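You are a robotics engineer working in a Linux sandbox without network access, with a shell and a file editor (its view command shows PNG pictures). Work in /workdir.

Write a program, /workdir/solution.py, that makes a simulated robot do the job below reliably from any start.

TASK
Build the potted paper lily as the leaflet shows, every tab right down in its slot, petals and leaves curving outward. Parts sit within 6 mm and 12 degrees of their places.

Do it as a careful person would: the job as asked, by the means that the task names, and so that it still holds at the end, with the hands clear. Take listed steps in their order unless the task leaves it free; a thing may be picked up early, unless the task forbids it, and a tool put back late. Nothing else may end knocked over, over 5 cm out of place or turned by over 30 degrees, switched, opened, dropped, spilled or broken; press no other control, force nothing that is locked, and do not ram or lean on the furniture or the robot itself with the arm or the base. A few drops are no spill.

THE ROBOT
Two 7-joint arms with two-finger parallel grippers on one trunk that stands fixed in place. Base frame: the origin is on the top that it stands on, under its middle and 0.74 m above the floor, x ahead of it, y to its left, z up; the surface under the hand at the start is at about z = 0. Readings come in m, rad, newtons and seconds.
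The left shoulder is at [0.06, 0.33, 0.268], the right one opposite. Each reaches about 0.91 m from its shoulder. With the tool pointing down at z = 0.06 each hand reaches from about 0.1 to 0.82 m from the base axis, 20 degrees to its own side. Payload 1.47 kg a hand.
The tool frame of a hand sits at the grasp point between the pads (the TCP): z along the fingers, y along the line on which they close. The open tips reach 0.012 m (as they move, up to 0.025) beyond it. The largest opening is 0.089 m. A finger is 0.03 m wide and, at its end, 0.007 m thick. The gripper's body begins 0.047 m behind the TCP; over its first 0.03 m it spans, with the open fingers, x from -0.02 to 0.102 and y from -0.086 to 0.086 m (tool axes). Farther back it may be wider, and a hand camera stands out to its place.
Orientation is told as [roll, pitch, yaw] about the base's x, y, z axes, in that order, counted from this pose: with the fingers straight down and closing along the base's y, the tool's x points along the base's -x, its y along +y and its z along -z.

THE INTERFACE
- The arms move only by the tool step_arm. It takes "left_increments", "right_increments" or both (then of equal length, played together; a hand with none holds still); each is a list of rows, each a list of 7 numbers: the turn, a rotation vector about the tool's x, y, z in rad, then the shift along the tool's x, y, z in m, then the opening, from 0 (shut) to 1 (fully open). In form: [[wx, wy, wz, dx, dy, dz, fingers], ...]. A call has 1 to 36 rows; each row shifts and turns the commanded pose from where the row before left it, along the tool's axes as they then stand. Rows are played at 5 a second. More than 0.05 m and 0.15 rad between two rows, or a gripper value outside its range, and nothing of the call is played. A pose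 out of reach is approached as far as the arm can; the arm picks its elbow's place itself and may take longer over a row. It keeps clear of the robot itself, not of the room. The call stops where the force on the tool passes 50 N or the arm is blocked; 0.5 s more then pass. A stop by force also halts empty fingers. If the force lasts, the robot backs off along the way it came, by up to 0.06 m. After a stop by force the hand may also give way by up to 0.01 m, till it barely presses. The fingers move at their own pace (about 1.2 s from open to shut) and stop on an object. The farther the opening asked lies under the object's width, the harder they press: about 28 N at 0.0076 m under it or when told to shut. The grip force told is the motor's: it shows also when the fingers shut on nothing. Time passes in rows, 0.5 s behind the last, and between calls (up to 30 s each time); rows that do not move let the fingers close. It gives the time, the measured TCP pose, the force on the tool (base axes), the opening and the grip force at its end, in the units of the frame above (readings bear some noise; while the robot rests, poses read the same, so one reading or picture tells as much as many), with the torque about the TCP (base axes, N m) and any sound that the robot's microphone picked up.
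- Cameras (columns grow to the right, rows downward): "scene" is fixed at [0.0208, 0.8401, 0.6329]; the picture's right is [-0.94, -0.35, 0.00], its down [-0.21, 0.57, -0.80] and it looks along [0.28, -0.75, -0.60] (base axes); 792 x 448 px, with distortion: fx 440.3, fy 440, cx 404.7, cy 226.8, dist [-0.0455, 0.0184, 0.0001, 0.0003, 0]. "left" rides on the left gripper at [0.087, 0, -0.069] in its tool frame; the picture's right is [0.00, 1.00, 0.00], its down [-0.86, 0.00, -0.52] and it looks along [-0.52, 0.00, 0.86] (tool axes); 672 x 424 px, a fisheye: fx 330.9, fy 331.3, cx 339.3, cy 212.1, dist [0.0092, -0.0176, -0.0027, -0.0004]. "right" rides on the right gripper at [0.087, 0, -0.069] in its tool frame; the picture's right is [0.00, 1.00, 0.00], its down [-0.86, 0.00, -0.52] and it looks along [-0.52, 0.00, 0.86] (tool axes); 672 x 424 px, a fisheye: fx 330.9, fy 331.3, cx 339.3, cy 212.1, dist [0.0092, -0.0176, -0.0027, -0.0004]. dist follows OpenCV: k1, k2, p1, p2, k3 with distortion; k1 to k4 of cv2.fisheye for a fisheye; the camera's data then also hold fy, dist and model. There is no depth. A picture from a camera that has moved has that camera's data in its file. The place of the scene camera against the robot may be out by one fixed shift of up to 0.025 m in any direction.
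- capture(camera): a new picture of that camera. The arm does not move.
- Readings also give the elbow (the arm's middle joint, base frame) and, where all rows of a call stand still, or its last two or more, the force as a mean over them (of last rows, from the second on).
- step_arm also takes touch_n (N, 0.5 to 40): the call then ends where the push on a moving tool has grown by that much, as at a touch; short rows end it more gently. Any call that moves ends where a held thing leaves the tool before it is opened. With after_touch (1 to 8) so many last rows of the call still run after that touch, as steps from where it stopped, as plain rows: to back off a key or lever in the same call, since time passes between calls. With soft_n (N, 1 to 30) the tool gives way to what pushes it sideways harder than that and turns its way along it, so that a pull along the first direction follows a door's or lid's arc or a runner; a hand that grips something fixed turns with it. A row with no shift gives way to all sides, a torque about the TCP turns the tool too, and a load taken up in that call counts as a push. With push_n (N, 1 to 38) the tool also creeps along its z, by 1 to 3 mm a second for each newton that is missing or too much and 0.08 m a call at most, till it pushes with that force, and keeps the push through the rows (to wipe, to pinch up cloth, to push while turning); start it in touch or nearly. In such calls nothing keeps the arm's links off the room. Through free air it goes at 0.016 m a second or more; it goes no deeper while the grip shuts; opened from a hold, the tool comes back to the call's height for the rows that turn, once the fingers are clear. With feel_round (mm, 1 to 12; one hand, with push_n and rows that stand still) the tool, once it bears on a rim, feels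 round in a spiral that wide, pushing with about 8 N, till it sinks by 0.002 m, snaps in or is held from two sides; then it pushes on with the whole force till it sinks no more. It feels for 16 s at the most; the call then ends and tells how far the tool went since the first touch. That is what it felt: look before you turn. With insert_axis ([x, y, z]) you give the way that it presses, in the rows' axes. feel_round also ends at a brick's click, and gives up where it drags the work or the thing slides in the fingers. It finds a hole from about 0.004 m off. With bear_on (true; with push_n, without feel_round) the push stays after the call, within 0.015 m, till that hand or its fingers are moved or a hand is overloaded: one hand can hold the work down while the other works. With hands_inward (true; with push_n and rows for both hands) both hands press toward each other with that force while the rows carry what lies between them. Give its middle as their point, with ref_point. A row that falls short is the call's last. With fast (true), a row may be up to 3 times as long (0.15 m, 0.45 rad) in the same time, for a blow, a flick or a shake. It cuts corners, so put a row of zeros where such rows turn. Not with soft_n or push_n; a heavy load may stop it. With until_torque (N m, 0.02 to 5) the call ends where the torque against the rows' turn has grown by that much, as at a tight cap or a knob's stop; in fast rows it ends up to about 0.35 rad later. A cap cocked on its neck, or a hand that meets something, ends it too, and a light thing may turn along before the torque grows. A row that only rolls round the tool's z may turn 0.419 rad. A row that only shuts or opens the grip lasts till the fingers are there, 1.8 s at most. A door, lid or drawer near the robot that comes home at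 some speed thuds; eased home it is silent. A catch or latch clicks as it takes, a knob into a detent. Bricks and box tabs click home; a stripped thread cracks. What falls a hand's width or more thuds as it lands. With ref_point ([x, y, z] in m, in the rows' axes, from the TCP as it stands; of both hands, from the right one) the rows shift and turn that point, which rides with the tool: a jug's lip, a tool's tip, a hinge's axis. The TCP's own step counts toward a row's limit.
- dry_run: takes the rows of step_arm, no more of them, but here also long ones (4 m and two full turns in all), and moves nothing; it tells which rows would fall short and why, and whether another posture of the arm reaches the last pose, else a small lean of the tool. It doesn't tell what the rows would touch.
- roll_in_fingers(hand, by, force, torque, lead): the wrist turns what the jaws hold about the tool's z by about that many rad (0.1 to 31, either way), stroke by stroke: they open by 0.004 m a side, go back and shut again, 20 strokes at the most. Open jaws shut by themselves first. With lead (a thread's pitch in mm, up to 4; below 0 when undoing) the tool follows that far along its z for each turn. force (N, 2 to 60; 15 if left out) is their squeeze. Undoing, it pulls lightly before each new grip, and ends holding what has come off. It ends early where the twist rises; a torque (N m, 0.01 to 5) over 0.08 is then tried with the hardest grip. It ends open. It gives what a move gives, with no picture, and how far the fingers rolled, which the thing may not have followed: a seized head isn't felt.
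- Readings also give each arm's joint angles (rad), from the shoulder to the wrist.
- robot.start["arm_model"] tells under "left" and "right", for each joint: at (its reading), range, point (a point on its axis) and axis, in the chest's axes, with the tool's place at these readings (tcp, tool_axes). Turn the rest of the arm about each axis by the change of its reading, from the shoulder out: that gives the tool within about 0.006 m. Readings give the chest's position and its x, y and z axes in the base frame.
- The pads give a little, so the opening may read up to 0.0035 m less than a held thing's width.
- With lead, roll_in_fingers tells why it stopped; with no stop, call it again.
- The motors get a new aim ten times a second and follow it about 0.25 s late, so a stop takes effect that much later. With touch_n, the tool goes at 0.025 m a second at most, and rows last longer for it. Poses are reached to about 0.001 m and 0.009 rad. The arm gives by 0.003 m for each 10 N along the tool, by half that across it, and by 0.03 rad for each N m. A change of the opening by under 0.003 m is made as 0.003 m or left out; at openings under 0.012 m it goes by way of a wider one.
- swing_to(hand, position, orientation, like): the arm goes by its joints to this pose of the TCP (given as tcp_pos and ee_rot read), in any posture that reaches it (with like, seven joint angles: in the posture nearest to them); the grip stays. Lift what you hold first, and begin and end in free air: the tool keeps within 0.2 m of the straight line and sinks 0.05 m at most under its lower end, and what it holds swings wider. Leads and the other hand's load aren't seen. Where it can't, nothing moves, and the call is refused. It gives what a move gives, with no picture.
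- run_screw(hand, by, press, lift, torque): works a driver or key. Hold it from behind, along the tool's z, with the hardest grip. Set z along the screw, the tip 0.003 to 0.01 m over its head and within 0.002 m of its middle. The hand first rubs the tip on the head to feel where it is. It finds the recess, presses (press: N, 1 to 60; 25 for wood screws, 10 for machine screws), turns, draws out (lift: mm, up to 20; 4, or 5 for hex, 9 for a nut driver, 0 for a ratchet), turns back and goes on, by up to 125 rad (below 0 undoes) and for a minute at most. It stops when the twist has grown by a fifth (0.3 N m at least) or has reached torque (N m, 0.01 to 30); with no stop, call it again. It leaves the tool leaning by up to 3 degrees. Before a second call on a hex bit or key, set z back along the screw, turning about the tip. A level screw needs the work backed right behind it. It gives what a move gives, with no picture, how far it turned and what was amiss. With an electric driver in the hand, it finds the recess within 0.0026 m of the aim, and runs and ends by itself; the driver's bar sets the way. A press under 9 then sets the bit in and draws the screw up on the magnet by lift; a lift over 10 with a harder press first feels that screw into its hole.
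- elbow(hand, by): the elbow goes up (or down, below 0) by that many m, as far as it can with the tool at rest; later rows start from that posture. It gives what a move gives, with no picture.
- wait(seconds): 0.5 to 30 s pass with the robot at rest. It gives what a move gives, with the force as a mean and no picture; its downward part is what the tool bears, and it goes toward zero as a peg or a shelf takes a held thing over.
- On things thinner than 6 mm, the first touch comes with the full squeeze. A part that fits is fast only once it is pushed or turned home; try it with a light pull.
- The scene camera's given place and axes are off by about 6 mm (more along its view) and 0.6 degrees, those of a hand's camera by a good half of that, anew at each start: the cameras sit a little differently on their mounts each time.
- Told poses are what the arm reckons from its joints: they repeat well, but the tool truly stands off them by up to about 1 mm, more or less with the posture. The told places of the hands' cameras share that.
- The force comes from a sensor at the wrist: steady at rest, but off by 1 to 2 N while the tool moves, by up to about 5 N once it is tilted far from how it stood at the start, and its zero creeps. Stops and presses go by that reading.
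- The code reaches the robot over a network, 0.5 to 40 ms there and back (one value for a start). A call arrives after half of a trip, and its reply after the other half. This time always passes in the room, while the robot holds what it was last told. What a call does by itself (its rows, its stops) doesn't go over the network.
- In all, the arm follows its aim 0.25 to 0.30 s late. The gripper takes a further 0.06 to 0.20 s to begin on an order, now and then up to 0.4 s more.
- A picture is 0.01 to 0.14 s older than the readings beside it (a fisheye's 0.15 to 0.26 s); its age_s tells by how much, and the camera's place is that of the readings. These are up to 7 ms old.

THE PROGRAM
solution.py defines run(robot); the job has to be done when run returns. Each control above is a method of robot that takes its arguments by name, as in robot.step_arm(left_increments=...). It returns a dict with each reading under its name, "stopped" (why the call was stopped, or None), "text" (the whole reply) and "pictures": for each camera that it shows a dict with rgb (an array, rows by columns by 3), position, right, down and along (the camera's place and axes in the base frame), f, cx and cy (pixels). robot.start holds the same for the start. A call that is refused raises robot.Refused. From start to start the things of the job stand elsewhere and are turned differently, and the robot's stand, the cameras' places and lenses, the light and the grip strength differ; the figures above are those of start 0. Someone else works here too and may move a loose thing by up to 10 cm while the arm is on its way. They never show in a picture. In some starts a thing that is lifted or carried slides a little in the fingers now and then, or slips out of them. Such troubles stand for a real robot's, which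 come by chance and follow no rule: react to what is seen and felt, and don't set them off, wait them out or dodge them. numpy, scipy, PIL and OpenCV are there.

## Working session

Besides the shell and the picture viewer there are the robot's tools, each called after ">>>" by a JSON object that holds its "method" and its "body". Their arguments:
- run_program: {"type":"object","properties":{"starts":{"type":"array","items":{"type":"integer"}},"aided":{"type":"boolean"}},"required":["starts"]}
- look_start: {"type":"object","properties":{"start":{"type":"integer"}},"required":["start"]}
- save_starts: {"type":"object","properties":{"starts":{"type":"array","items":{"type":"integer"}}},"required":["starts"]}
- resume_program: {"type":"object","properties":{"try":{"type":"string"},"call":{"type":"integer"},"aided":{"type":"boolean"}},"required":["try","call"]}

Start 0 reads:
clock: 0.0
left_tcp_pos: [0.3665, 0.2828, 0.3415]
left_ee_rot: [0.0, 0.0, 0.0]
left_wrist_force: [0.0, 0.0, 0.0]
left_torque: [0.0, 0.0, 0.0]
left_width: 0.0889
left_grasp_force: 0.1
left_joint angles: [0.651, -0.621, -0.351, 2.229, -0.202, 1.504, -2.766]
left_elbow: [-0.0331, 0.423, 0.535]
right_tcp_pos: [0.4628, -0.0019, 0.3115]
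right_ee_rot: [0.0, 0.0, 0.0]
right_wrist_force: [0.0, 0.0, 0.0]
right_torque: [0.0, 0.0, 0.0]
right_width: 0.0889
right_grasp_force: 0.0
right_joint angles: [0.504, 0.141, 0.194, 1.634, -0.028, 1.37, -2.438]
right_elbow: [0.136, -0.2769, 0.5513]
chest position: [-0.0001, -0.0, 0.2681]
chest axes: [[1.0, 0.0, 0.0], [0.0, 1.0, 0.0], [0.0, 0.0, 1.0]]
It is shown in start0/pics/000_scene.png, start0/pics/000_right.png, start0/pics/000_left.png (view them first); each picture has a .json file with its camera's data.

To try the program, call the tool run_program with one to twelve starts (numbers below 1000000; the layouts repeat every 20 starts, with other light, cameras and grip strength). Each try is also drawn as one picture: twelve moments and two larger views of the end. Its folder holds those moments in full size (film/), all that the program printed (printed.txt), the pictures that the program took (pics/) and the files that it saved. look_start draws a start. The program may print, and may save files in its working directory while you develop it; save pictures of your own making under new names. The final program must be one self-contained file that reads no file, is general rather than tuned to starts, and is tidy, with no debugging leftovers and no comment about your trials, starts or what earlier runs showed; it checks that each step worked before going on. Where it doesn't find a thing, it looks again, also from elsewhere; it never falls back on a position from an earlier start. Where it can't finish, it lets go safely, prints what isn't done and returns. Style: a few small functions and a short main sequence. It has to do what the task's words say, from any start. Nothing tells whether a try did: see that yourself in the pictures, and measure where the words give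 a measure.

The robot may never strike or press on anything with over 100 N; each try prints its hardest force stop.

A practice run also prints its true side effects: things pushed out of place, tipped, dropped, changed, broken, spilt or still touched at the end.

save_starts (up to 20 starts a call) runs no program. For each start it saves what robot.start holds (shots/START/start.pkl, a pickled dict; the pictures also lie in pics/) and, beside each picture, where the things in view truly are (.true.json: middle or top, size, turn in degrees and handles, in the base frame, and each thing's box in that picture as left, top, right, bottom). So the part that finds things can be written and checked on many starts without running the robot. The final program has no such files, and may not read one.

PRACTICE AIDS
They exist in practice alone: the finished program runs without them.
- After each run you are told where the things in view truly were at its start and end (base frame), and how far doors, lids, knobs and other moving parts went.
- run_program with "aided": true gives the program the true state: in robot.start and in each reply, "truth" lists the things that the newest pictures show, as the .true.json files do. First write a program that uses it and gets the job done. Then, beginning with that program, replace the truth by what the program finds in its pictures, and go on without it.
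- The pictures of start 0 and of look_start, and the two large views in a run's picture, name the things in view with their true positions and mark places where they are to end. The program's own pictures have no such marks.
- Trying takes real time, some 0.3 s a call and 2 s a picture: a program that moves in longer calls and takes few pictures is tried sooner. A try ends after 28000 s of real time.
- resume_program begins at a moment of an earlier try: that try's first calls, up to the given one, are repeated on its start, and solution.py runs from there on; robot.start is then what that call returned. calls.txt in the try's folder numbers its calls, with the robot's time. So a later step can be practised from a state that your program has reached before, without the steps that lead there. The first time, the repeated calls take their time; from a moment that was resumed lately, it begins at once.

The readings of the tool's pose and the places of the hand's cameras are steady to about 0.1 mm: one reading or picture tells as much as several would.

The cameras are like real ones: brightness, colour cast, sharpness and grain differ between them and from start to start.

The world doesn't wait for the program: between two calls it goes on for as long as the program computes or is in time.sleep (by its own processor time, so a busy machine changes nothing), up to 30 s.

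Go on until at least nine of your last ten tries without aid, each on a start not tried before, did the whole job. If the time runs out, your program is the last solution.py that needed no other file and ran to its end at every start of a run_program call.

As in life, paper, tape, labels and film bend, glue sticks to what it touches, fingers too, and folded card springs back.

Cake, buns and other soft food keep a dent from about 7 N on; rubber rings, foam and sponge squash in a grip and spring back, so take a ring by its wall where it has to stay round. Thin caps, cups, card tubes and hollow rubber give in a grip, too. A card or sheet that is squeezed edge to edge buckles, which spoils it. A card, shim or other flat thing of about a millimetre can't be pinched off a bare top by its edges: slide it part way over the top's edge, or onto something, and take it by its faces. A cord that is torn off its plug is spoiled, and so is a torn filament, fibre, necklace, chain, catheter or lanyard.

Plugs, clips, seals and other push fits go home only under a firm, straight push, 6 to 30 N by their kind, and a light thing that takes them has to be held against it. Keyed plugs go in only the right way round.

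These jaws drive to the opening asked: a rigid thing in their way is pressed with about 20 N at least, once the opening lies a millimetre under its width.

```bash
cd /workdir; ls -laR . | head -50; cat start0/pics/*.json; nproc; free -g
```

```text
.:
total 16
drwxr-xr-x  4 agent agent 4096 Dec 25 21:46 .
drwxr-xr-x 22 root  root  4096 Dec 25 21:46 ..
drwxr-xr-x  2 agent agent 4096 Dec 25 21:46 pics
drwxr-xr-x  3 agent agent 4096 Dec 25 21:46 start0

./pics:
total 8
drwxr-xr-x 2 agent agent 4096 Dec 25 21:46 .
drwxr-xr-x 4 agent agent 4096 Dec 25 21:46 ..

./start0:
total 12
drwxr-xr-x 3 agent agent 4096 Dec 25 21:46 .
drwxr-xr-x 4 agent agent 4096 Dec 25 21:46 ..
drwxr-xr-x 2 agent agent 4096 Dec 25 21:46 pics

./start0/pics:
total 1236
drwxr-xr-x 2 agent agent   4096 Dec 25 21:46 .
drwxr-xr-x 3 agent agent   4096 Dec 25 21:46 ..
-rw-r--r-- 1 agent agent    272 Jan  1  1970 000_left.json
-rw-r--r-- 1 agent agent 329083 Jan  1  1970 000_left.png
-rw-r--r-- 1 agent agent    272 Jan  1  1970 000_right.json
-rw-r--r-- 1 agent agent 428210 Jan  1  1970 000_right.png
-rw-r--r-- 1 agent agent    277 Jan  1  1970 000_scene.json
-rw-r--r-- 1 agent agent 480177 Jan  1  1970 000_scene.png
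{"position": [0.2796, 0.2829, 0.4111], "right": [0.0001, 1.0, -0.0019], "down": [0.8554, 0.0009, 0.518], "along": [0.518, -0.0017, -0.8554], "f": 330.9, "cx": 339.3, "cy": 212.1, "fy": 331.3, "dist": [0.0092, -0.0176, -0.0027, -0.0004], "model": "fisheye", "age_s": 0.238}{"position": [0.377, -0.0024, 0.3812], "right": [-0.0, 1.0, -0.0017], "down": [0.8559, 0.0009, 0.5171], "along": [0.5171, -0.0015, -0.8559], "f": 330.9, "cx": 339.3, "cy": 212.1, "fy": 331.3, "dist": [0.0092, -0.0176, -0.0027, -0.0004], "model": "fisheye", "age_s": 0.203}{"position": [0.0208, 0.8401, 0.6329], "right": [-0.9371, -0.3491, 0.0], "down": [-0.2106, 0.5654, -0.7975], "along": [0.2784, -0.7473, -0.6034], "f": 440.3, "cx": 404.7, "cy": 226.8, "fy": 440.0, "dist": [-0.0455, 0.0184, 0.0001, 0.0003, 0], "model": "radial", "age_s": 0.092}2
               total        used        free      shared  buff/cache   available
Mem:               3           0           3           0           0           3
Swap:              0           0           0
```

View /workdir/start0/pics/000_scene.png

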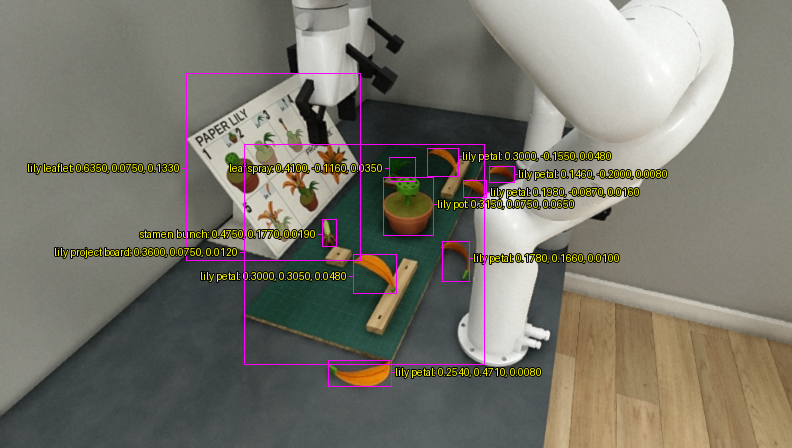

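View /workdir/start0/pics/000_right.png

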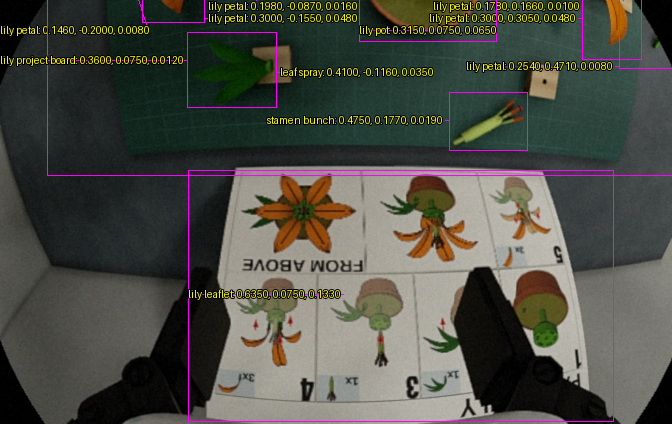

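View /workdir/start0/pics/000_left.png

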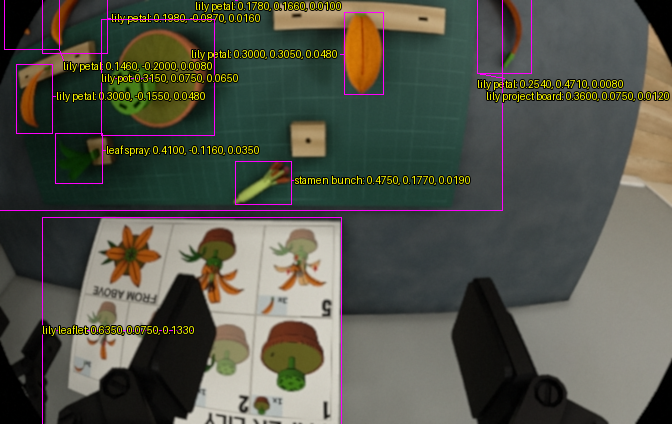

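>>> {"method": "save_starts", "body": {"starts": [0,1,2,3,4,5,6,7,8,9,10,11,12,13,14,15,16,17,18,19]}}

```text
shots/0: start.pkl, pics/000_scene.true.json, pics/000_right.true.json, pics/000_left.true.json
shots/1: start.pkl, pics/000_scene.true.json, pics/000_right.true.json, pics/000_left.true.json
shots/2: start.pkl, pics/000_scene.true.json, pics/000_right.true.json, pics/000_left.true.json
shots/3: start.pkl, pics/000_scene.true.json, pics/000_right.true.json, pics/000_left.true.json
shots/4: start.pkl, pics/000_scene.true.json, pics/000_right.true.json, pics/000_left.true.json
shots/5: start.pkl, pics/000_scene.true.json, pics/000_right.true.json, pics/000_left.true.json
shots/6: start.pkl, pics/000_scene.true.json, pics/000_right.true.json, pics/000_left.true.json
shots/7: start.pkl, pics/000_scene.true.json, pics/000_right.true.json, pics/000_left.true.json
shots/8: start.pkl, pics/000_scene.true.json, pics/000_right.true.json, pics/000_left.true.json
shots/9: start.pkl, pics/000_scene.true.json, pics/000_right.true.json, pics/000_left.true.json
shots/10: start.pkl, pics/000_scene.true.json, pics/000_right.true.json, pics/000_left.true.json
shots/11: start.pkl, pics/000_scene.true.json, pics/000_right.true.json, pics/000_left.true.json
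shots/12: start.pkl, pics/000_scene.true.json, pics/000_right.true.json, pics/000_left.true.json
shots/13: start.pkl, pics/000_scene.true.json, pics/000_right.true.json, pics/000_left.true.json
shots/14: start.pkl, pics/000_scene.true.json, pics/000_right.true.json, pics/000_left.true.json
shots/15: start.pkl, pics/000_scene.true.json, pics/000_right.true.json, pics/000_left.true.json
shots/16: start.pkl, pics/000_scene.true.json, pics/000_right.true.json, pics/000_left.true.json
shots/17: start.pkl, pics/000_scene.true.json, pics/000_right.true.json, pics/000_left.true.json
shots/18: start.pkl, pics/000_scene.true.json, pics/000_right.true.json, pics/000_left.true.json
shots/19: start.pkl, pics/000_scene.true.json, pics/000_right.true.json, pics/000_left.true.json
```

```bash
cd /workdir; ls -R shots | head -40; cat shots/0/pics/000_scene.true.json; python3 -c "
import pickle
d=pickle.load(open('shots/0/start.pkl','rb'))
for k,v in d.items():
    if k!='pictures': print(k,v)
print({k:list(v.keys()) for k,v in d['pictures'].items()})
"; python3 -V; pip list 2>/dev/null
```

```text
shots:
0
1
10
11
12
13
14
15
16
17
18
19
2
3
4
5
6
7
8
9

shots/0:
pics
start.pkl

shots/0/pics:
000_left.json
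000_left.png
000_left.true.json
000_right.json
000_right.png
000_right.true.json
000_scene.json
000_scene.png
000_scene.true.json

shots/1:
pics
start.pkl
{"time_s": 0.0, "things": [{"name": "leaf spray", "centre": [0.41, -0.116, 0.035], "size": [0.089, 0.073, 0.056], "yaw": -90.0, "tilt": 4, "foot_top_z": [0.005, 0.066], "box": [389, 157, 415, 181]}, {"name": "stamen bunch", "centre": [0.475, 0.177, 0.019], "size": [0.028, 0.032, 0.099], "yaw": 124.0, "tilt": 84, "foot_top_z": [0.0, 0.037], "box": [322, 219, 336, 246]}, {"name": "lily petal", "centre": [0.178, 0.166, 0.01], "size": [0.082, 0.035, 0.081], "yaw": -7.0, "tilt": 78, "foot_top_z": [-0.018, 0.038], "box": [442, 241, 469, 281]}, {"name": "lily petal", "centre": [0.3, 0.305, 0.048], "size": [0.082, 0.035, 0.081], "yaw": 0.0, "tilt": 4, "foot_top_z": [0.005, 0.091], "box": [353, 254, 396, 293]}, {"name": "lily petal", "centre": [0.254, 0.471, 0.008], "size": [0.082, 0.035, 0.081], "yaw": -115.0, "tilt": 77, "foot_top_z": [-0.024, 0.041], "box": [328, 360, 391, 386]}, {"name": "lily petal", "centre": [0.198, -0.087, 0.016], "size": [0.082, 0.035, 0.081], "yaw": -7.0, "tilt": 84, "foot_top_z": [-0.013, 0.045], "box": [463, 180, 486, 197]}, {"name": "lily petal", "centre": [0.3, -0.155, 0.048], "size": [0.082, 0.035, 0.081], "yaw": 0.0, "tilt": 4, "foot_top_z": [0.005, 0.091], "box": [427, 148, 458, 176]}, {"name": "lily petal", "centre": [0.146, -0.2, 0.008], "size": [0.082, 0.035, 0.081], "yaw": -5.0, "tilt": 77, "foot_top_z": [-0.024, 0.041], "box": [489, 166, 514, 182]}, {"name": "lily leaflet", "centre": [0.635, 0.075, 0.133], "size": [0.42, 0.193, 0.265], "yaw": -90.0, "tilt": 0, "foot_top_z": [0.0, 0.265], "box": [186, 73, 360, 260]}, {"name": "lily pot", "centre": [0.315, 0.075, 0.065], "size": [0.112, 0.112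, 0.112], "yaw": -90.0, "tilt": 0, "foot_top_z": [0.009, 0.121], "box": [383, 177, 433, 235]}, {"name": "lily project board", "centre": [0.36, 0.075, 0.012], "size": [0.74, 0.3, 0.024], "yaw": -90.0, "tilt": 0, "foot_top_z": [0.0, 0.024], "box": [244, 144, 484, 364]}]}stopped None
text clock: 0.0
left_tcp_pos: [0.3665, 0.2828, 0.3415]
left_ee_rot: [0.0, 0.0, 0.0]
left_wrist_force: [0.0, 0.0, 0.0]
left_torque: [0.0, 0.0, 0.0]
left_width: 0.0889
left_grasp_force: 0.1
left_joint angles: [0.651, -0.621, -0.351, 2.229, -0.202, 1.504, -2.766]
left_elbow: [-0.0331, 0.423, 0.535]
right_tcp_pos: [0.4628, -0.0019, 0.3115]
right_ee_rot: [0.0, 0.0, 0.0]
right_wrist_force: [0.0, 0.0, 0.0]
right_torque: [0.0, 0.0, 0.0]
right_width: 0.0889
right_grasp_force: 0.0
right_joint angles: [0.504, 0.141, 0.194, 1.634, -0.028, 1.37, -2.438]
right_elbow: [0.136, -0.2769, 0.5513]
chest position: [-0.0001, -0.0, 0.2681]
chest axes: [[1.0, 0.0, 0.0], [0.0, 1.0, 0.0], [0.0, 0.0, 1.0]]
clock 0.0
left_tcp_pos [0.3665, 0.2828, 0.3415]
left_ee_rot [0.0, 0.0, 0.0]
left_wrist_force [0.0, 0.0, 0.0]
left_torque [0.0, 0.0, 0.0]
left_width 0.0889
left_grasp_force 0.1
left_joint angles [0.651, -0.621, -0.351, 2.229, -0.202, 1.504, -2.766]
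left_elbow [-0.0331, 0.423, 0.535]
right_tcp_pos [0.4628, -0.0019, 0.3115]
right_ee_rot [0.0, 0.0, 0.0]
right_wrist_force [0.0, 0.0, 0.0]
right_torque [0.0, 0.0, 0.0]
right_width 0.0889
right_grasp_force 0.0
right_joint angles [0.504, 0.141, 0.194, 1.634, -0.028, 1.37, -2.438]
right_elbow [0.136, -0.2769, 0.5513]
chest position [-0.0001, -0.0, 0.2681]
chest axes [[1.0, 0.0, 0.0], [0.0, 1.0, 0.0], [0.0, 0.0, 1.0]]
arm_model {'left': {'at': [0.65153, -0.62099, -0.35081, 2.22948, -0.20193, 1.5043, -2.76617], 'range': [[-3.05433, 3.05433], [-2.02458, 2.05949], [-3.05433, 3.05433], [-0.05236, 3.15905], [-3.05433, 3.05433], [-1.65806, 3.10669], [-3.05433, 3.05433]], 'point': [[0.06, 0.33, 0.0], [0.06, 0.33, 0.0], [-0.0756, 0.4334, 0.2383], [-0.0327, 0.4234, 0.267], [0.2955, 0.3107, 0.3203], [0.2955, 0.3107, 0.3203], [0.3663, 0.2828, 0.2233]], 'axis': [[0.0, 0.0, -1.0], [0.6064, 0.7952, 0.0], [0.4627, -0.3528, -0.8133], [0.3472, 0.9162, -0.2], [-0.9283, 0.3661, 0.0658], [0.3669, 0.9303, 0.0002], [-0.0008, 0.0001, 1.0]], 'slides': [False, False, False, False, False, False, False], 'tcp': [0.3664, 0.2827, 0.0735], 'tool_axes': [[-1.0, 0.0003, -0.0008], [0.0003, 1.0, -0.0001], [0.0008, -0.0001, -1.0]]}, 'right': {'at': [0.50527, 0.14085, 0.19443, 1.63398, -0.02775, 1.36973, -2.43805], 'range': [[-3.05433, 3.05433], [-2.02458, 2.05949], [-3.05433, 3.05433], [-0.05236, 3.15905], [-3.05433, 3.05433], [-1.65806, 3.10669], [-3.05433, 3.05433]], 'point': [[0.06, -0.33, 0.0], [0.06, -0.33, 0.0], [0.096, -0.3101, 0.2901], [0.1357, -0.2765, 0.2829], [0.4049, -0.0511, 0.2903], [0.4049, -0.0511, 0.2903], [0.4628, -0.002, 0.1933]], 'axis': [[0.0, 0.0, 1.0], [-0.484, 0.8751, 0.0], [0.1229, 0.068, 0.9901], [-0.6423, 0.766, 0.0271], [0.7473, 0.6337, -0.2001], [-0.6468, 0.7627, 0.0], [-0.0002, -0.0002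, -1.0]], 'slides': [False, False, False, False, False, False, False], 'tcp': [0.4628, -0.002, 0.0435], 'tool_axes': [[-1.0, 0.0001, 0.0002], [0.0001, 1.0, -0.0002], [-0.0002, -0.0002, -1.0]]}}
{'scene': ['position', 'right', 'down', 'along', 'f', 'cx', 'cy', 'fy', 'dist', 'model', 'age_s', 'rgb'], 'right': ['position', 'right', 'down', 'along', 'f', 'cx', 'cy', 'fy', 'dist', 'model', 'age_s', 'rgb'], 'left': ['position', 'right', 'down', 'along', 'f', 'cx', 'cy', 'fy', 'dist', 'model', 'age_s', 'rgb']}
Python 3.13.15
```

```bash
cd /workdir; python3 -c "
import json,pickle
for s in range(20):
    print('---',s)
    d=pickle.load(open(f'shots/{s}/start.pkl','rb'))
    print(d['left_tcp_pos'],d['left_ee_rot'],d['right_tcp_pos'],d['right_ee_rot'],d['pictures']['scene']['position'], d['chest position'], d['arm_model']['left']['point'][0])
    seen={}
    for c in ['scene','left','right']:
        for t in json.load(open(f'shots/{s}/pics/000_{c}.true.json'))['things']:
            seen[(t['name'],tuple(t['centre']))]=t
    for k,t in sorted(seen.items()): print(t['name'],t['centre'],t['size'],t['yaw'],t['tilt'],t['foot_top_z'])
"
python3 -c "
import importlib.metadata as m
print([(d.name,d.version) for d in m.distributions()])"; which gcc g++ cc
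```

```text
--- 0
[0.3665, 0.2828, 0.3415] [0.0, 0.0, 0.0] [0.4628, -0.0019, 0.3115] [0.0, 0.0, 0.0] [0.0208 0.8401 0.6329] [-0.0001, -0.0, 0.2681] [0.06, 0.33, 0.0]
leaf spray [0.41, -0.116, 0.035] [0.089, 0.073, 0.056] -90.0 4 [0.005, 0.066]
lily leaflet [0.635, 0.075, 0.133] [0.42, 0.193, 0.265] -90.0 0 [0.0, 0.265]
lily petal [0.146, -0.2, 0.008] [0.082, 0.035, 0.081] -5.0 77 [-0.024, 0.041]
lily petal [0.178, 0.166, 0.01] [0.082, 0.035, 0.081] -7.0 78 [-0.018, 0.038]
lily petal [0.198, -0.087, 0.016] [0.082, 0.035, 0.081] -7.0 84 [-0.013, 0.045]
lily petal [0.254, 0.471, 0.008] [0.082, 0.035, 0.081] -115.0 77 [-0.024, 0.041]
lily petal [0.3, -0.155, 0.048] [0.082, 0.035, 0.081] 0.0 4 [0.005, 0.091]
lily petal [0.3, 0.305, 0.048] [0.082, 0.035, 0.081] 0.0 4 [0.005, 0.091]
lily pot [0.315, 0.075, 0.065] [0.112, 0.112, 0.112] -90.0 0 [0.009, 0.121]
lily project board [0.36, 0.075, 0.012] [0.74, 0.3, 0.024] -90.0 0 [0.0, 0.024]
stamen bunch [0.475, 0.177, 0.019] [0.028, 0.032, 0.099] 124.0 84 [0.0, 0.037]
--- 1
[0.3883, 0.053, 0.3121] [0.0, 0.0, 0.002] [0.4232, -0.4363, 0.3202] [0.0, 0.0, 0.0] [-0.0508 -0.6151  0.8222] [0.0001, -0.0, 0.268] [0.06, 0.33, 0.0]
leaf spray [0.41, -0.316, 0.035] [0.089, 0.073, 0.056] -90.0 4 [0.005, 0.066]
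lily leaflet [0.64, -0.144, 0.133] [0.42, 0.193, 0.265] -90.0 0 [0.0, 0.265]
lily petal [0.174, -0.443, 0.008] [0.082, 0.035, 0.081] -43.0 77 [-0.024, 0.041]
lily petal [0.3, -0.355, 0.048] [0.082, 0.035, 0.081] 0.0 4 [0.005, 0.091]
lily petal [0.3, -0.285, 0.048] [0.082, 0.035, 0.081] 0.0 4 [0.005, 0.091]
lily petal [0.3, 0.035, 0.048] [0.082, 0.035, 0.081] 0.0 4 [0.005, 0.091]
lily petal [0.3, 0.105, 0.048] [0.082, 0.035, 0.081] 0.0 4 [0.005, 0.091]
lily petal [0.3, 0.175, 0.048] [0.082, 0.035, 0.081] 0.0 4 [0.005, 0.091]
lily pot [0.315, -0.125, 0.065] [0.112, 0.112, 0.112] -90.0 0 [0.009, 0.121]
lily project board [0.36, -0.125, 0.012] [0.74, 0.3, 0.024] -90.0 0 [0.0, 0.024]
stamen bunch [0.506, -0.054, 0.017] [0.028, 0.032, 0.099] 173.0 81 [-0.007, 0.041]
--- 2
[0.3776, 0.1018, 0.3788] [0.0, 0.002, 0.002] [0.319, -0.2279, 0.3825] [0.0, 0.0, 0.0] [-0.0536  0.0287  0.9845] [-0.0001, 0.0001, 0.268] [0.06, 0.33, 0.0]
leaf spray [0.36, -0.266, 0.035] [0.089, 0.073, 0.056] -90.0 4 [0.005, 0.066]
lily leaflet [0.594, -0.045, 0.133] [0.42, 0.193, 0.265] -91.0 0 [0.0, 0.265]
lily petal [0.01, 0.169, 0.008] [0.082, 0.035, 0.081] -37.0 77 [-0.024, 0.041]
lily petal [0.235, 0.321, 0.01] [0.082, 0.035, 0.081] 83.0 77 [-0.029, 0.049]
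lily petal [0.25, -0.375, 0.048] [0.082, 0.035, 0.081] 0.0 4 [0.005, 0.091]
lily petal [0.25, -0.305, 0.048] [0.082, 0.035, 0.081] 0.0 4 [0.005, 0.091]
lily petal [0.25, -0.235, 0.048] [0.082, 0.035, 0.081] 0.0 4 [0.005, 0.091]
lily petal [0.25, 0.085, 0.048] [0.082, 0.035, 0.081] 0.0 4 [0.005, 0.091]
lily pot [0.265, -0.075, 0.065] [0.112, 0.112, 0.112] -90.0 0 [0.009, 0.121]
lily project board [0.31, -0.075, 0.012] [0.74, 0.3, 0.024] -90.0 0 [0.0, 0.024]
stamen bunch [0.321, 0.12, 0.019] [0.028, 0.032, 0.099] 95.0 84 [0.0, 0.037]
--- 3
[0.3273, 0.4647, 0.3718] [0.0, -0.002, 0.002] [0.3891, 0.0404, 0.3386] [0.0, 0.002, 0.002] [-0.3441  0.999   0.9343] [-0.0, 0.0001, 0.2679] [0.06, 0.33, 0.0]
leaf spray [0.41, -0.016, 0.035] [0.089, 0.073, 0.056] -90.0 4 [0.005, 0.066]
lily leaflet [0.636, 0.162, 0.133] [0.42, 0.193, 0.265] -87.0 0 [0.0, 0.265]
lily petal [0.111, -0.169, 0.008] [0.082, 0.035, 0.081] -12.0 77 [-0.024, 0.041]
lily petal [0.151, 0.007, 0.008] [0.082, 0.035, 0.081] -41.0 77 [-0.024, 0.041]
lily petal [0.196, 0.257, 0.011] [0.082, 0.035, 0.081] 86.0 69 [-0.028, 0.05]
lily petal [0.22, 0.56, 0.007] [0.082, 0.035, 0.081] -70.0 75 [-0.028, 0.043]
lily petal [0.3, -0.055, 0.048] [0.082, 0.035, 0.081] 0.0 4 [0.005, 0.091]
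lily petal [0.3, 0.405, 0.048] [0.082, 0.035, 0.081] 0.0 4 [0.005, 0.091]
lily pot [0.315, 0.175, 0.065] [0.112, 0.112, 0.112] -90.0 0 [0.009, 0.121]
lily project board [0.36, 0.175, 0.012] [0.74, 0.3, 0.024] -90.0 0 [0.0, 0.024]
stamen bunch [0.458, 0.181, 0.019] [0.028, 0.032, 0.099] 101.0 84 [0.0, 0.037]
--- 4
[0.3183, 0.0292, 0.3669] [0.0, 0.0, -0.002] [0.317, -0.2297, 0.3835] [0.002, 0.0, 0.002] [-0.0614 -0.3204  1.0205] [-0.0001, -0.0002, 0.2681] [0.06, 0.33, 0.0]
leaf spray [0.36, -0.266, 0.035] [0.089, 0.073, 0.056] -90.0 4 [0.005, 0.066]
lily leaflet [0.581, -0.064, 0.133] [0.42, 0.193, 0.265] -89.0 0 [0.0, 0.265]
lily petal [0.091, 0.198, 0.008] [0.082, 0.035, 0.081] -6.0 77 [-0.024, 0.041]
lily petal [0.145, -0.227, 0.017] [0.082, 0.035, 0.081] -2.0 84 [-0.012, 0.046]
lily petal [0.25, -0.305, 0.048] [0.082, 0.035, 0.081] 0.0 4 [0.005, 0.091]
lily petal [0.25, 0.085, 0.048] [0.082, 0.035, 0.081] 0.0 4 [0.005, 0.091]
lily petal [0.25, 0.155, 0.048] [0.082, 0.035, 0.081] 0.0 4 [0.005, 0.091]
lily petal [0.255, -0.452, 0.018] [0.082, 0.035, 0.081] 80.0 85 [-0.012, 0.048]
lily pot [0.265, -0.075, 0.065] [0.112, 0.112, 0.112] -90.0 0 [0.009, 0.121]
lily project board [0.31, -0.075, 0.012] [0.74, 0.3, 0.024] -90.0 0 [0.0, 0.024]
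stamen bunch [0.367, 0.039, 0.019] [0.028, 0.032, 0.099] 26.0 84 [0.0, 0.037]
--- 5
[0.4204, 0.1946, 0.3087] [0.002, -0.002, 0.0] [0.3816, -0.0918, 0.3254] [0.003, 0.0, -0.003] [0.1274 0.8023 0.4505] [0.0001, -0.0001, 0.2679] [0.06, 0.33, 0.0]
leaf spray [0.41, -0.166, 0.035] [0.089, 0.073, 0.056] -90.0 4 [0.005, 0.066]
lily leaflet [0.639, 0.015, 0.133] [0.42, 0.193, 0.265] -93.0 0 [0.0, 0.265]
lily petal [0.174, -0.136, 0.012] [0.082, 0.035, 0.081] 12.0 80 [-0.013, 0.036]
lily petal [0.3, -0.275, 0.048] [0.082, 0.035, 0.081] 0.0 4 [0.005, 0.091]
lily petal [0.3, -0.205, 0.048] [0.082, 0.035, 0.081] 0.0 4 [0.005, 0.091]
lily petal [0.3, 0.185, 0.048] [0.082, 0.035, 0.081] 0.0 4 [0.005, 0.091]
lily petal [0.3, 0.255, 0.048] [0.082, 0.035, 0.081] 0.0 4 [0.005, 0.091]
lily petal [0.3, 0.325, 0.048] [0.082, 0.035, 0.081] 0.0 4 [0.005, 0.091]
lily pot [0.315, 0.025, 0.065] [0.112, 0.112, 0.112] -90.0 0 [0.009, 0.121]
lily project board [0.36, 0.025, 0.012] [0.74, 0.3, 0.024] -90.0 0 [0.0, 0.024]
stamen bunch [0.376, 0.159, 0.019] [0.028, 0.032, 0.099] -4.0 84 [0.0, 0.037]
--- 6
[0.3709, 0.2765, 0.3503] [0.0, 0.0, 0.0] [0.3884, -0.0523, 0.322] [0.0, 0.0, 0.0] [-0.0831  0.0097  0.761 ] [0.0001, -0.0001, 0.268] [0.06, 0.33, 0.0]
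leaf spray [0.41, -0.116, 0.035] [0.089, 0.073, 0.056] -90.0 4 [0.005, 0.066]
lily leaflet [0.638, 0.009, 0.133] [0.42, 0.193, 0.265] -89.0 0 [0.0, 0.265]
lily petal [0.159, 0.126, 0.008] [0.082, 0.035, 0.081] -21.0 77 [-0.024, 0.041]
lily petal [0.176, -0.066, 0.019] [0.082, 0.035, 0.081] 37.0 86 [-0.012, 0.05]
lily petal [0.19, -0.209, 0.014] [0.082, 0.035, 0.081] -93.0 85 [-0.012, 0.039]
lily petal [0.239, 0.451, 0.008] [0.082, 0.035, 0.081] -103.0 77 [-0.024, 0.041]
lily petal [0.3, -0.155, 0.048] [0.082, 0.035, 0.081] 0.0 4 [0.005, 0.091]
lily petal [0.3, 0.305, 0.048] [0.082, 0.035, 0.081] 0.0 4 [0.005, 0.091]
lily pot [0.315, 0.075, 0.065] [0.112, 0.112, 0.112] -90.0 0 [0.009, 0.121]
lily project board [0.36, 0.075, 0.012] [0.74, 0.3, 0.024] -90.0 0 [0.0, 0.024]
stamen bunch [0.482, 0.126, 0.019] [0.028, 0.032, 0.099] -127.0 84 [0.0, 0.037]
--- 7
[0.3666, 0.1381, 0.3175] [0.0, 0.0, 0.0] [0.3682, -0.1317, 0.3589] [0.0, 0.002, 0.002] [-0.1983  0.3529  0.8056] [-0.0, -0.0001, 0.268] [0.06, 0.33, 0.0]
leaf spray [0.41, -0.216, 0.035] [0.089, 0.073, 0.056] -90.0 4 [0.005, 0.066]
lily leaflet [0.635, -0.025, 0.133] [0.42, 0.193, 0.265] -90.0 0 [0.0, 0.265]
lily petal [0.134, 0.152, 0.008] [0.082, 0.035, 0.081] -79.0 77 [-0.024, 0.041]
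lily petal [0.186, -0.358, 0.013] [0.082, 0.035, 0.081] 4.0 81 [-0.013, 0.039]
lily petal [0.3, -0.255, 0.048] [0.082, 0.035, 0.081] 0.0 4 [0.005, 0.091]
lily petal [0.3, -0.185, 0.048] [0.082, 0.035, 0.081] 0.0 4 [0.005, 0.091]
lily petal [0.3, 0.205, 0.048] [0.082, 0.035, 0.081] 0.0 4 [0.005, 0.091]
lily petal [0.3, 0.275, 0.048] [0.082, 0.035, 0.081] 0.0 4 [0.005, 0.091]
lily pot [0.315, -0.025, 0.065] [0.112, 0.112, 0.112] -90.0 0 [0.009, 0.121]
lily project board [0.36, -0.025, 0.012] [0.74, 0.3, 0.024] -90.0 0 [0.0, 0.024]
stamen bunch [0.493, 0.069, 0.016] [0.028, 0.032, 0.099] 10.0 89 [0.001, 0.032]
--- 8
[0.3953, 0.2403, 0.2926] [0.0, 0.0, 0.0] [0.4439, -0.1314, 0.2814] [0.0, 0.0, 0.0] [-0.1106  0.4723  0.7762] [-0.0002, -0.0, 0.2679] [0.06, 0.33, 0.0]
leaf spray [0.41, -0.166, 0.035] [0.089, 0.073, 0.056] -90.0 4 [0.005, 0.066]
lily leaflet [0.64, -0.01, 0.133] [0.42, 0.193, 0.265] -88.0 0 [0.0, 0.265]
lily petal [0.239, -0.381, 0.032] [0.082, 0.035, 0.081] 28.0 145 [-0.024, 0.089]
lily petal [0.3, -0.205, 0.048] [0.082, 0.035, 0.081] 0.0 4 [0.005, 0.091]
lily petal [0.3, -0.135, 0.048] [0.082, 0.035, 0.081] 0.0 4 [0.005, 0.091]
lily petal [0.3, 0.185, 0.048] [0.082, 0.035, 0.081] 0.0 4 [0.005, 0.091]
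lily petal [0.3, 0.255, 0.048] [0.082, 0.035, 0.081] 0.0 4 [0.005, 0.091]
lily petal [0.3, 0.325, 0.048] [0.082, 0.035, 0.081] 0.0 4 [0.005, 0.091]
lily pot [0.315, 0.025, 0.065] [0.112, 0.112, 0.112] -90.0 0 [0.009, 0.121]
lily project board [0.36, 0.025, 0.012] [0.74, 0.3, 0.024] -90.0 0 [0.0, 0.024]
stamen bunch [0.374, 0.129, 0.019] [0.028, 0.032, 0.099] 39.0 84 [0.0, 0.037]
--- 9
[0.3454, 0.3079, 0.386] [0.0, 0.0, 0.0] [0.3873, -0.0575, 0.3406] [0.0, 0.0, 0.0] [-0.0927 -0.0084  1.0083] [0.0001, 0.0, 0.2681] [0.06, 0.33, 0.0]
leaf spray [0.36, -0.116, 0.035] [0.089, 0.073, 0.056] -90.0 4 [0.005, 0.066]
lily leaflet [0.59, 0.123, 0.133] [0.42, 0.193, 0.265] -89.0 0 [0.0, 0.265]
lily petal [0.25, -0.155, 0.048] [0.082, 0.035, 0.081] 0.0 4 [0.005, 0.091]
lily petal [0.25, -0.085, 0.048] [0.082, 0.035, 0.081] 0.0 4 [0.005, 0.091]
lily petal [0.25, 0.235, 0.048] [0.082, 0.035, 0.081] 0.0 4 [0.005, 0.091]
lily petal [0.25, 0.305, 0.048] [0.082, 0.035, 0.081] 0.0 4 [0.005, 0.091]
lily petal [0.25, 0.375, 0.048] [0.082, 0.035, 0.081] 0.0 4 [0.005, 0.091]
lily petal [0.298, -0.327, 0.006] [0.082, 0.035, 0.081] -116.0 69 [-0.039, 0.05]
lily pot [0.265, 0.075, 0.065] [0.112, 0.112, 0.112] -90.0 0 [0.009, 0.121]
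lily project board [0.31, 0.075, 0.012] [0.74, 0.3, 0.024] -90.0 0 [0.0, 0.024]
stamen bunch [0.326, 0.295, 0.019] [0.028, 0.032, 0.099] -170.0 84 [0.0, 0.037]
--- 10
[0.3352, 0.2022, 0.3752] [0.0, 0.0, 0.002] [0.3877, -0.0557, 0.292] [0.0, 0.0, 0.0] [-0.7628  1.8935  0.6117] [0.0, 0.0001, 0.268] [0.06, 0.33, 0.0]
leaf spray [0.41, -0.166, 0.035] [0.089, 0.073, 0.056] -90.0 4 [0.005, 0.066]
lily leaflet [0.644, 0.011, 0.133] [0.42, 0.193, 0.265] -89.0 0 [0.0, 0.265]
lily petal [0.239, 0.423, 0.014] [0.082, 0.035, 0.081] -70.0 82 [-0.013, 0.04]
lily petal [0.3, -0.275, 0.048] [0.082, 0.035, 0.081] 0.0 4 [0.005, 0.091]
lily petal [0.3, -0.205, 0.048] [0.082, 0.035, 0.081] 0.0 4 [0.005, 0.091]
lily petal [0.3, -0.135, 0.048] [0.082, 0.035, 0.081] 0.0 4 [0.005, 0.091]
lily petal [0.3, 0.185, 0.048] [0.082, 0.035, 0.081] 0.0 4 [0.005, 0.091]
lily petal [0.3, 0.255, 0.048] [0.082, 0.035, 0.081] 0.0 4 [0.005, 0.091]
lily pot [0.315, 0.025, 0.065] [0.112, 0.112, 0.112] -90.0 0 [0.009, 0.121]
lily project board [0.36, 0.025, 0.012] [0.74, 0.3, 0.024] -90.0 0 [0.0, 0.024]
stamen bunch [0.494, -0.088, 0.019] [0.028, 0.032, 0.099] -109.0 84 [0.0, 0.037]
--- 11
[0.3934, 0.244, 0.3009] [0.002, -0.001, 0.002] [0.3739, -0.1165, 0.3535] [0.0, 0.0, 0.002] [0.06   0.2039 1.0491] [0.0, -0.0, 0.2679] [0.06, 0.33, 0.0]
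leaf spray [0.41, -0.166, 0.035] [0.089, 0.073, 0.056] -90.0 4 [0.005, 0.066]
lily leaflet [0.644, -0.016, 0.133] [0.42, 0.193, 0.265] -92.0 0 [0.0, 0.265]
lily petal [0.19, 0.065, 0.015] [0.082, 0.035, 0.081] 0.0 83 [-0.013, 0.044]
lily petal [0.203, -0.061, 0.019] [0.082, 0.035, 0.081] -7.0 86 [-0.012, 0.051]
lily petal [0.212, -0.304, 0.008] [0.082, 0.035, 0.081] -32.0 77 [-0.024, 0.041]
lily petal [0.219, 0.433, 0.032] [0.082, 0.035, 0.081] -115.0 137 [-0.026, 0.089]
lily petal [0.3, -0.205, 0.048] [0.082, 0.035, 0.081] 0.0 4 [0.005, 0.091]
lily petal [0.3, 0.255, 0.048] [0.082, 0.035, 0.081] 0.0 4 [0.005, 0.091]
lily pot [0.315, 0.025, 0.065] [0.112, 0.112, 0.112] -90.0 0 [0.009, 0.121]
lily project board [0.36, 0.025, 0.012] [0.74, 0.3, 0.024] -90.0 0 [0.0, 0.024]
stamen bunch [0.488, -0.06, 0.019] [0.028, 0.032, 0.099] -89.0 84 [0.0, 0.037]
--- 12
[0.35, 0.4924, 0.3381] [-0.004, 0.0, 0.003] [0.4546, 0.0875, 0.2871] [0.0, 0.0, 0.0] [-0.1451 -0.2056  0.9045] [0.0001, 0.0002, 0.268] [0.06, 0.33, 0.0]
leaf spray [0.41, -0.016, 0.035] [0.089, 0.073, 0.056] -90.0 4 [0.005, 0.066]
lily leaflet [0.634, 0.192, 0.133] [0.42, 0.193, 0.265] -88.0 0 [0.0, 0.265]
lily petal [0.109, 0.456, 0.008] [0.082, 0.035, 0.081] -78.0 77 [-0.024, 0.041]
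lily petal [0.148, -0.017, 0.008] [0.082, 0.035, 0.081] -52.0 77 [-0.024, 0.041]
lily petal [0.192, 0.239, 0.014] [0.082, 0.035, 0.081] -71.0 85 [-0.012, 0.039]
lily petal [0.3, -0.125, 0.048] [0.082, 0.035, 0.081] 0.0 4 [0.005, 0.091]
lily petal [0.3, 0.015, 0.048] [0.082, 0.035, 0.081] 0.0 4 [0.005, 0.091]
lily petal [0.3, 0.405, 0.048] [0.082, 0.035, 0.081] 0.0 4 [0.005, 0.091]
lily pot [0.315, 0.175, 0.065] [0.112, 0.112, 0.112] -90.0 0 [0.009, 0.121]
lily project board [0.36, 0.175, 0.012] [0.74, 0.3, 0.024] -90.0 0 [0.0, 0.024]
stamen bunch [0.371, 0.312, 0.019] [0.028, 0.032, 0.099] -36.0 84 [0.0, 0.037]
--- 13
[0.4747, 0.4666, 0.2999] [0.0, 0.0, 0.0] [0.4629, -0.0105, 0.3627] [-0.002, 0.0, -0.002] [ 0.0759 -0.0511  1.055 ] [0.0, 0.0001, 0.268] [0.06, 0.33, 0.0]
leaf spray [0.41, -0.116, 0.035] [0.089, 0.073, 0.056] -90.0 4 [0.005, 0.066]
lily leaflet [0.635, 0.075, 0.133] [0.42, 0.193, 0.265] -90.0 0 [0.0, 0.265]
lily petal [0.176, -0.071, 0.008] [0.082, 0.035, 0.081] -24.0 77 [-0.024, 0.041]
lily petal [0.189, -0.269, 0.015] [0.082, 0.035, 0.081] 29.0 83 [-0.013, 0.043]
lily petal [0.198, 0.186, 0.01] [0.082, 0.035, 0.081] 157.0 67 [-0.039, 0.059]
lily petal [0.226, 0.479, 0.032] [0.082, 0.035, 0.081] -153.0 145 [-0.024, 0.089]
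lily petal [0.3, -0.085, 0.048] [0.082, 0.035, 0.081] 0.0 4 [0.005, 0.091]
lily petal [0.3, 0.305, 0.048] [0.082, 0.035, 0.081] 0.0 4 [0.005, 0.091]
lily pot [0.315, 0.075, 0.065] [0.112, 0.112, 0.112] -90.0 0 [0.009, 0.121]
lily project board [0.36, 0.075, 0.012] [0.74, 0.3, 0.024] -90.0 0 [0.0, 0.024]
stamen bunch [0.477, 0.059, 0.018] [0.028, 0.032, 0.099] -58.0 84 [-0.001, 0.038]
--- 14
[0.4264, 0.1802, 0.2779] [0.0, -0.004, 0.004] [0.3769, -0.1059, 0.2916] [0.0, 0.0, 0.0] [-0.0208 -0.1402  1.3604] [-0.0001, -0.0002, 0.2683] [0.06, 0.33, 0.0]
leaf spray [0.41, -0.216, 0.035] [0.089, 0.073, 0.056] -90.0 4 [0.005, 0.066]
lily leaflet [0.637, -0.007, 0.133] [0.42, 0.193, 0.265] -93.0 0 [0.0, 0.265]
lily petal [0.06, 0.164, 0.008] [0.082, 0.035, 0.081] -35.0 77 [-0.024, 0.041]
lily petal [0.168, -0.123, 0.008] [0.082, 0.035, 0.081] -20.0 77 [-0.024, 0.041]
lily petal [0.3, -0.325, 0.048] [0.082, 0.035, 0.081] 0.0 4 [0.005, 0.091]
lily petal [0.3, -0.255, 0.048] [0.082, 0.035, 0.081] 0.0 4 [0.005, 0.091]
lily petal [0.3, 0.135, 0.048] [0.082, 0.035, 0.081] 0.0 4 [0.005, 0.091]
lily petal [0.449, 0.38, 0.014] [0.082, 0.035, 0.081] 166.0 85 [-0.012, 0.039]
lily pot [0.315, -0.025, 0.065] [0.112, 0.112, 0.112] -90.0 0 [0.009, 0.121]
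lily project board [0.36, -0.025, 0.012] [0.74, 0.3, 0.024] -90.0 0 [0.0, 0.024]
stamen bunch [0.418, 0.002, 0.019] [0.028, 0.032, 0.099] -179.0 84 [0.0, 0.037]
--- 15
[0.3847, 0.073, 0.354] [0.0, 0.0, 0.0] [0.4069, -0.2196, 0.3128] [-0.001, 0.0, 0.002] [-0.1363 -0.0705  0.9729] [-0.0001, -0.0001, 0.268] [0.06, 0.33, 0.0]
leaf spray [0.36, -0.266, 0.035] [0.089, 0.073, 0.056] -90.0 4 [0.005, 0.066]
lily leaflet [0.576, -0.065, 0.133] [0.42, 0.193, 0.265] -89.0 0 [0.0, 0.265]
lily petal [0.075, -0.46, 0.008] [0.082, 0.035, 0.081] -18.0 77 [-0.024, 0.041]
lily petal [0.14, -0.163, 0.014] [0.082, 0.035, 0.081] -99.0 85 [-0.012, 0.039]
lily petal [0.25, -0.235, 0.048] [0.082, 0.035, 0.081] 0.0 4 [0.005, 0.091]
lily petal [0.25, 0.085, 0.048] [0.082, 0.035, 0.081] 0.0 4 [0.005, 0.091]
lily petal [0.25, 0.155, 0.048] [0.082, 0.035, 0.081] 0.0 4 [0.005, 0.091]
lily petal [0.25, 0.225, 0.048] [0.082, 0.035, 0.081] 0.0 4 [0.005, 0.091]
lily pot [0.265, -0.075, 0.065] [0.112, 0.112, 0.112] -90.0 0 [0.009, 0.121]
lily project board [0.31, -0.075, 0.012] [0.74, 0.3, 0.024] -90.0 0 [0.0, 0.024]
stamen bunch [0.402, 0.058, 0.019] [0.028, 0.032, 0.099] 2.0 84 [0.0, 0.037]
--- 16
[0.3696, 0.1301, 0.3167] [0.0, -0.002, 0.002] [0.4274, -0.1765, 0.2917] [0.0, 0.0, 0.002] [-0.0369 -0.1758  1.0383] [-0.0001, -0.0, 0.268] [0.06, 0.33, 0.0]
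leaf spray [0.41, -0.216, 0.035] [0.089, 0.073, 0.056] -90.0 4 [0.005, 0.066]
lily leaflet [0.631, -0.008, 0.133] [0.42, 0.193, 0.265] -91.0 0 [0.0, 0.265]
lily petal [0.109, -0.157, 0.008] [0.082, 0.035, 0.081] -46.0 77 [-0.024, 0.041]
lily petal [0.249, -0.423, 0.014] [0.082, 0.035, 0.081] -21.0 85 [-0.012, 0.039]
lily petal [0.3, -0.185, 0.048] [0.082, 0.035, 0.081] 0.0 4 [0.005, 0.091]
lily petal [0.3, 0.135, 0.048] [0.082, 0.035, 0.081] 0.0 4 [0.005, 0.091]
lily petal [0.3, 0.205, 0.048] [0.082, 0.035, 0.081] 0.0 4 [0.005, 0.091]
lily petal [0.3, 0.275, 0.048] [0.082, 0.035, 0.081] 0.0 4 [0.005, 0.091]
lily pot [0.315, -0.025, 0.065] [0.112, 0.112, 0.112] -90.0 0 [0.009, 0.121]
lily project board [0.36, -0.025, 0.012] [0.74, 0.3, 0.024] -90.0 0 [0.0, 0.024]
stamen bunch [0.414, -0.141, 0.019] [0.028, 0.032, 0.099] -112.0 83 [-0.003, 0.041]
--- 17
[0.3839, 0.0772, 0.3193] [0.0, 0.0, 0.002] [0.4019, -0.2298, 0.3038] [-0.002, 0.0, -0.002] [-0.0339  0.1213  0.9865] [-0.0001, -0.0002, 0.268] [0.06, 0.33, 0.0]
leaf spray [0.36, -0.266, 0.035] [0.089, 0.073, 0.056] -90.0 4 [0.005, 0.066]
lily leaflet [0.592, -0.034, 0.133] [0.42, 0.193, 0.265] -92.0 0 [0.0, 0.265]
lily petal [0.25, -0.375, 0.048] [0.082, 0.035, 0.081] 0.0 4 [0.005, 0.091]
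lily petal [0.25, -0.305, 0.048] [0.082, 0.035, 0.081] 0.0 4 [0.005, 0.091]
lily petal [0.25, -0.235, 0.048] [0.082, 0.035, 0.081] 0.0 4 [0.005, 0.091]
lily petal [0.25, 0.085, 0.048] [0.082, 0.035, 0.081] 0.0 4 [0.005, 0.091]
lily petal [0.25, 0.155, 0.048] [0.082, 0.035, 0.081] 0.0 4 [0.005, 0.091]
lily petal [0.278, 0.314, 0.008] [0.082, 0.035, 0.081] -143.0 77 [-0.024, 0.041]
lily pot [0.265, -0.075, 0.065] [0.112, 0.112, 0.112] -90.0 0 [0.009, 0.121]
lily project board [0.31, -0.075, 0.012] [0.74, 0.3, 0.024] -90.0 0 [0.0, 0.024]
stamen bunch [0.433, -0.011, 0.018] [0.028, 0.032, 0.099] 82.0 85 [-0.002, 0.038]
--- 18
[0.3171, -0.0441, 0.3801] [0.0, 0.0, 0.0] [0.3197, -0.3948, 0.3694] [0.0, 0.0, 0.0] [-0.0342 -0.7412  0.8209] [0.0, -0.0, 0.2679] [0.06, 0.33, 0.0]
leaf spray [0.41, -0.416, 0.035] [0.089, 0.073, 0.056] -90.0 4 [0.005, 0.066]
lily leaflet [0.636, -0.315, 0.133] [0.42, 0.193, 0.265] -92.0 0 [0.0, 0.265]
lily petal [0.148, -0.489, 0.008] [0.082, 0.035, 0.081] -28.0 77 [-0.024, 0.041]
lily petal [0.157, -0.082, 0.008] [0.082, 0.035, 0.081] -101.0 77 [-0.024, 0.041]
lily petal [0.216, 0.212, 0.008] [0.082, 0.035, 0.081] -80.0 77 [-0.024, 0.041]
lily petal [0.3, -0.455, 0.048] [0.082, 0.035, 0.081] 0.0 4 [0.005, 0.091]
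lily petal [0.3, -0.385, 0.048] [0.082, 0.035, 0.081] 0.0 4 [0.005, 0.091]
lily petal [0.3, 0.005, 0.048] [0.082, 0.035, 0.081] 0.0 4 [0.005, 0.091]
lily pot [0.315, -0.225, 0.065] [0.112, 0.112, 0.112] -90.0 0 [0.009, 0.121]
lily project board [0.36, -0.225, 0.012] [0.74, 0.3, 0.024] -90.0 0 [0.0, 0.024]
stamen bunch [0.427, -0.153, 0.019] [0.028, 0.032, 0.099] 112.0 84 [0.0, 0.037]
--- 19
[0.4627, -0.013, 0.3542] [0.0, 0.0, 0.0] [0.3973, -0.4906, 0.2831] [0.0, 0.0, 0.0] [-0.3149 -0.6037  0.6812] [-0.0001, 0.0001, 0.268] [0.06, 0.33, 0.0]
leaf spray [0.41, -0.316, 0.035] [0.089, 0.073, 0.056] -90.0 4 [0.005, 0.066]
lily leaflet [0.63, -0.128, 0.133] [0.42, 0.193, 0.265] -91.0 0 [0.0, 0.265]
lily petal [0.156, -0.087, 0.008] [0.082, 0.035, 0.081] -31.0 77 [-0.024, 0.041]
lily petal [0.238, 0.291, 0.01] [0.082, 0.035, 0.081] -61.0 79 [-0.016, 0.037]
lily petal [0.3, -0.425, 0.048] [0.082, 0.035, 0.081] 0.0 4 [0.005, 0.091]
lily petal [0.3, -0.355, 0.048] [0.082, 0.035, 0.081] 0.0 4 [0.005, 0.091]
lily petal [0.3, -0.285, 0.048] [0.082, 0.035, 0.081] 0.0 4 [0.005, 0.091]
lily petal [0.3, 0.105, 0.048] [0.082, 0.035, 0.081] 0.0 4 [0.005, 0.091]
lily pot [0.315, -0.125, 0.065] [0.112, 0.112, 0.112] -90.0 0 [0.009, 0.121]
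lily project board [0.36, -0.125, 0.012] [0.74, 0.3, 0.024] -90.0 0 [0.0, 0.024]
stamen bunch [0.409, -0.22, 0.025] [0.028, 0.032, 0.099] -115.0 93 [0.008, 0.042]
[('opencv-python-headless', '4.12.0.88'), ('PyOpenGL', '3.1.10'), ('scipy', '1.16.1'), ('pillow', '12.3.0'), ('fsspec', '2024.12.0'), ('numpy', '2.3.5'), ('absl-py', '2.2.2'), ('glfw', '2.10.0'), ('mujoco', '3.10.0'), ('etils', '1.12.0'), ('typing_extensions', '4.15.0'), ('importlib_resources', '6.4.4'), ('zipp', '3.21.0')]which: no gcc in (/usr/local/sbin:/usr/local/bin:/usr/sbin:/usr/bin:/sbin:/bin)
which: no g++ in (/usr/local/sbin:/usr/local/bin:/usr/sbin:/usr/bin:/sbin:/bin)
which: no cc in (/usr/local/sbin:/usr/local/bin:/usr/sbin:/usr/bin:/sbin:/bin)
```

```bash
cd /workdir; mkdir -p view; python3 -c "
from PIL import Image
for k in range(0,20,6):
    W=Image.new('RGB',(792*2,448*3))
    for i,s in enumerate(range(k,min(k+6,20))):
        W.paste(Image.open(f'shots/{s}/pics/000_scene.png'),((i%2)*792,(i//2)*448))
    W.save(f'view/scenes{k}.png')
"
```

```text
(no output)
```

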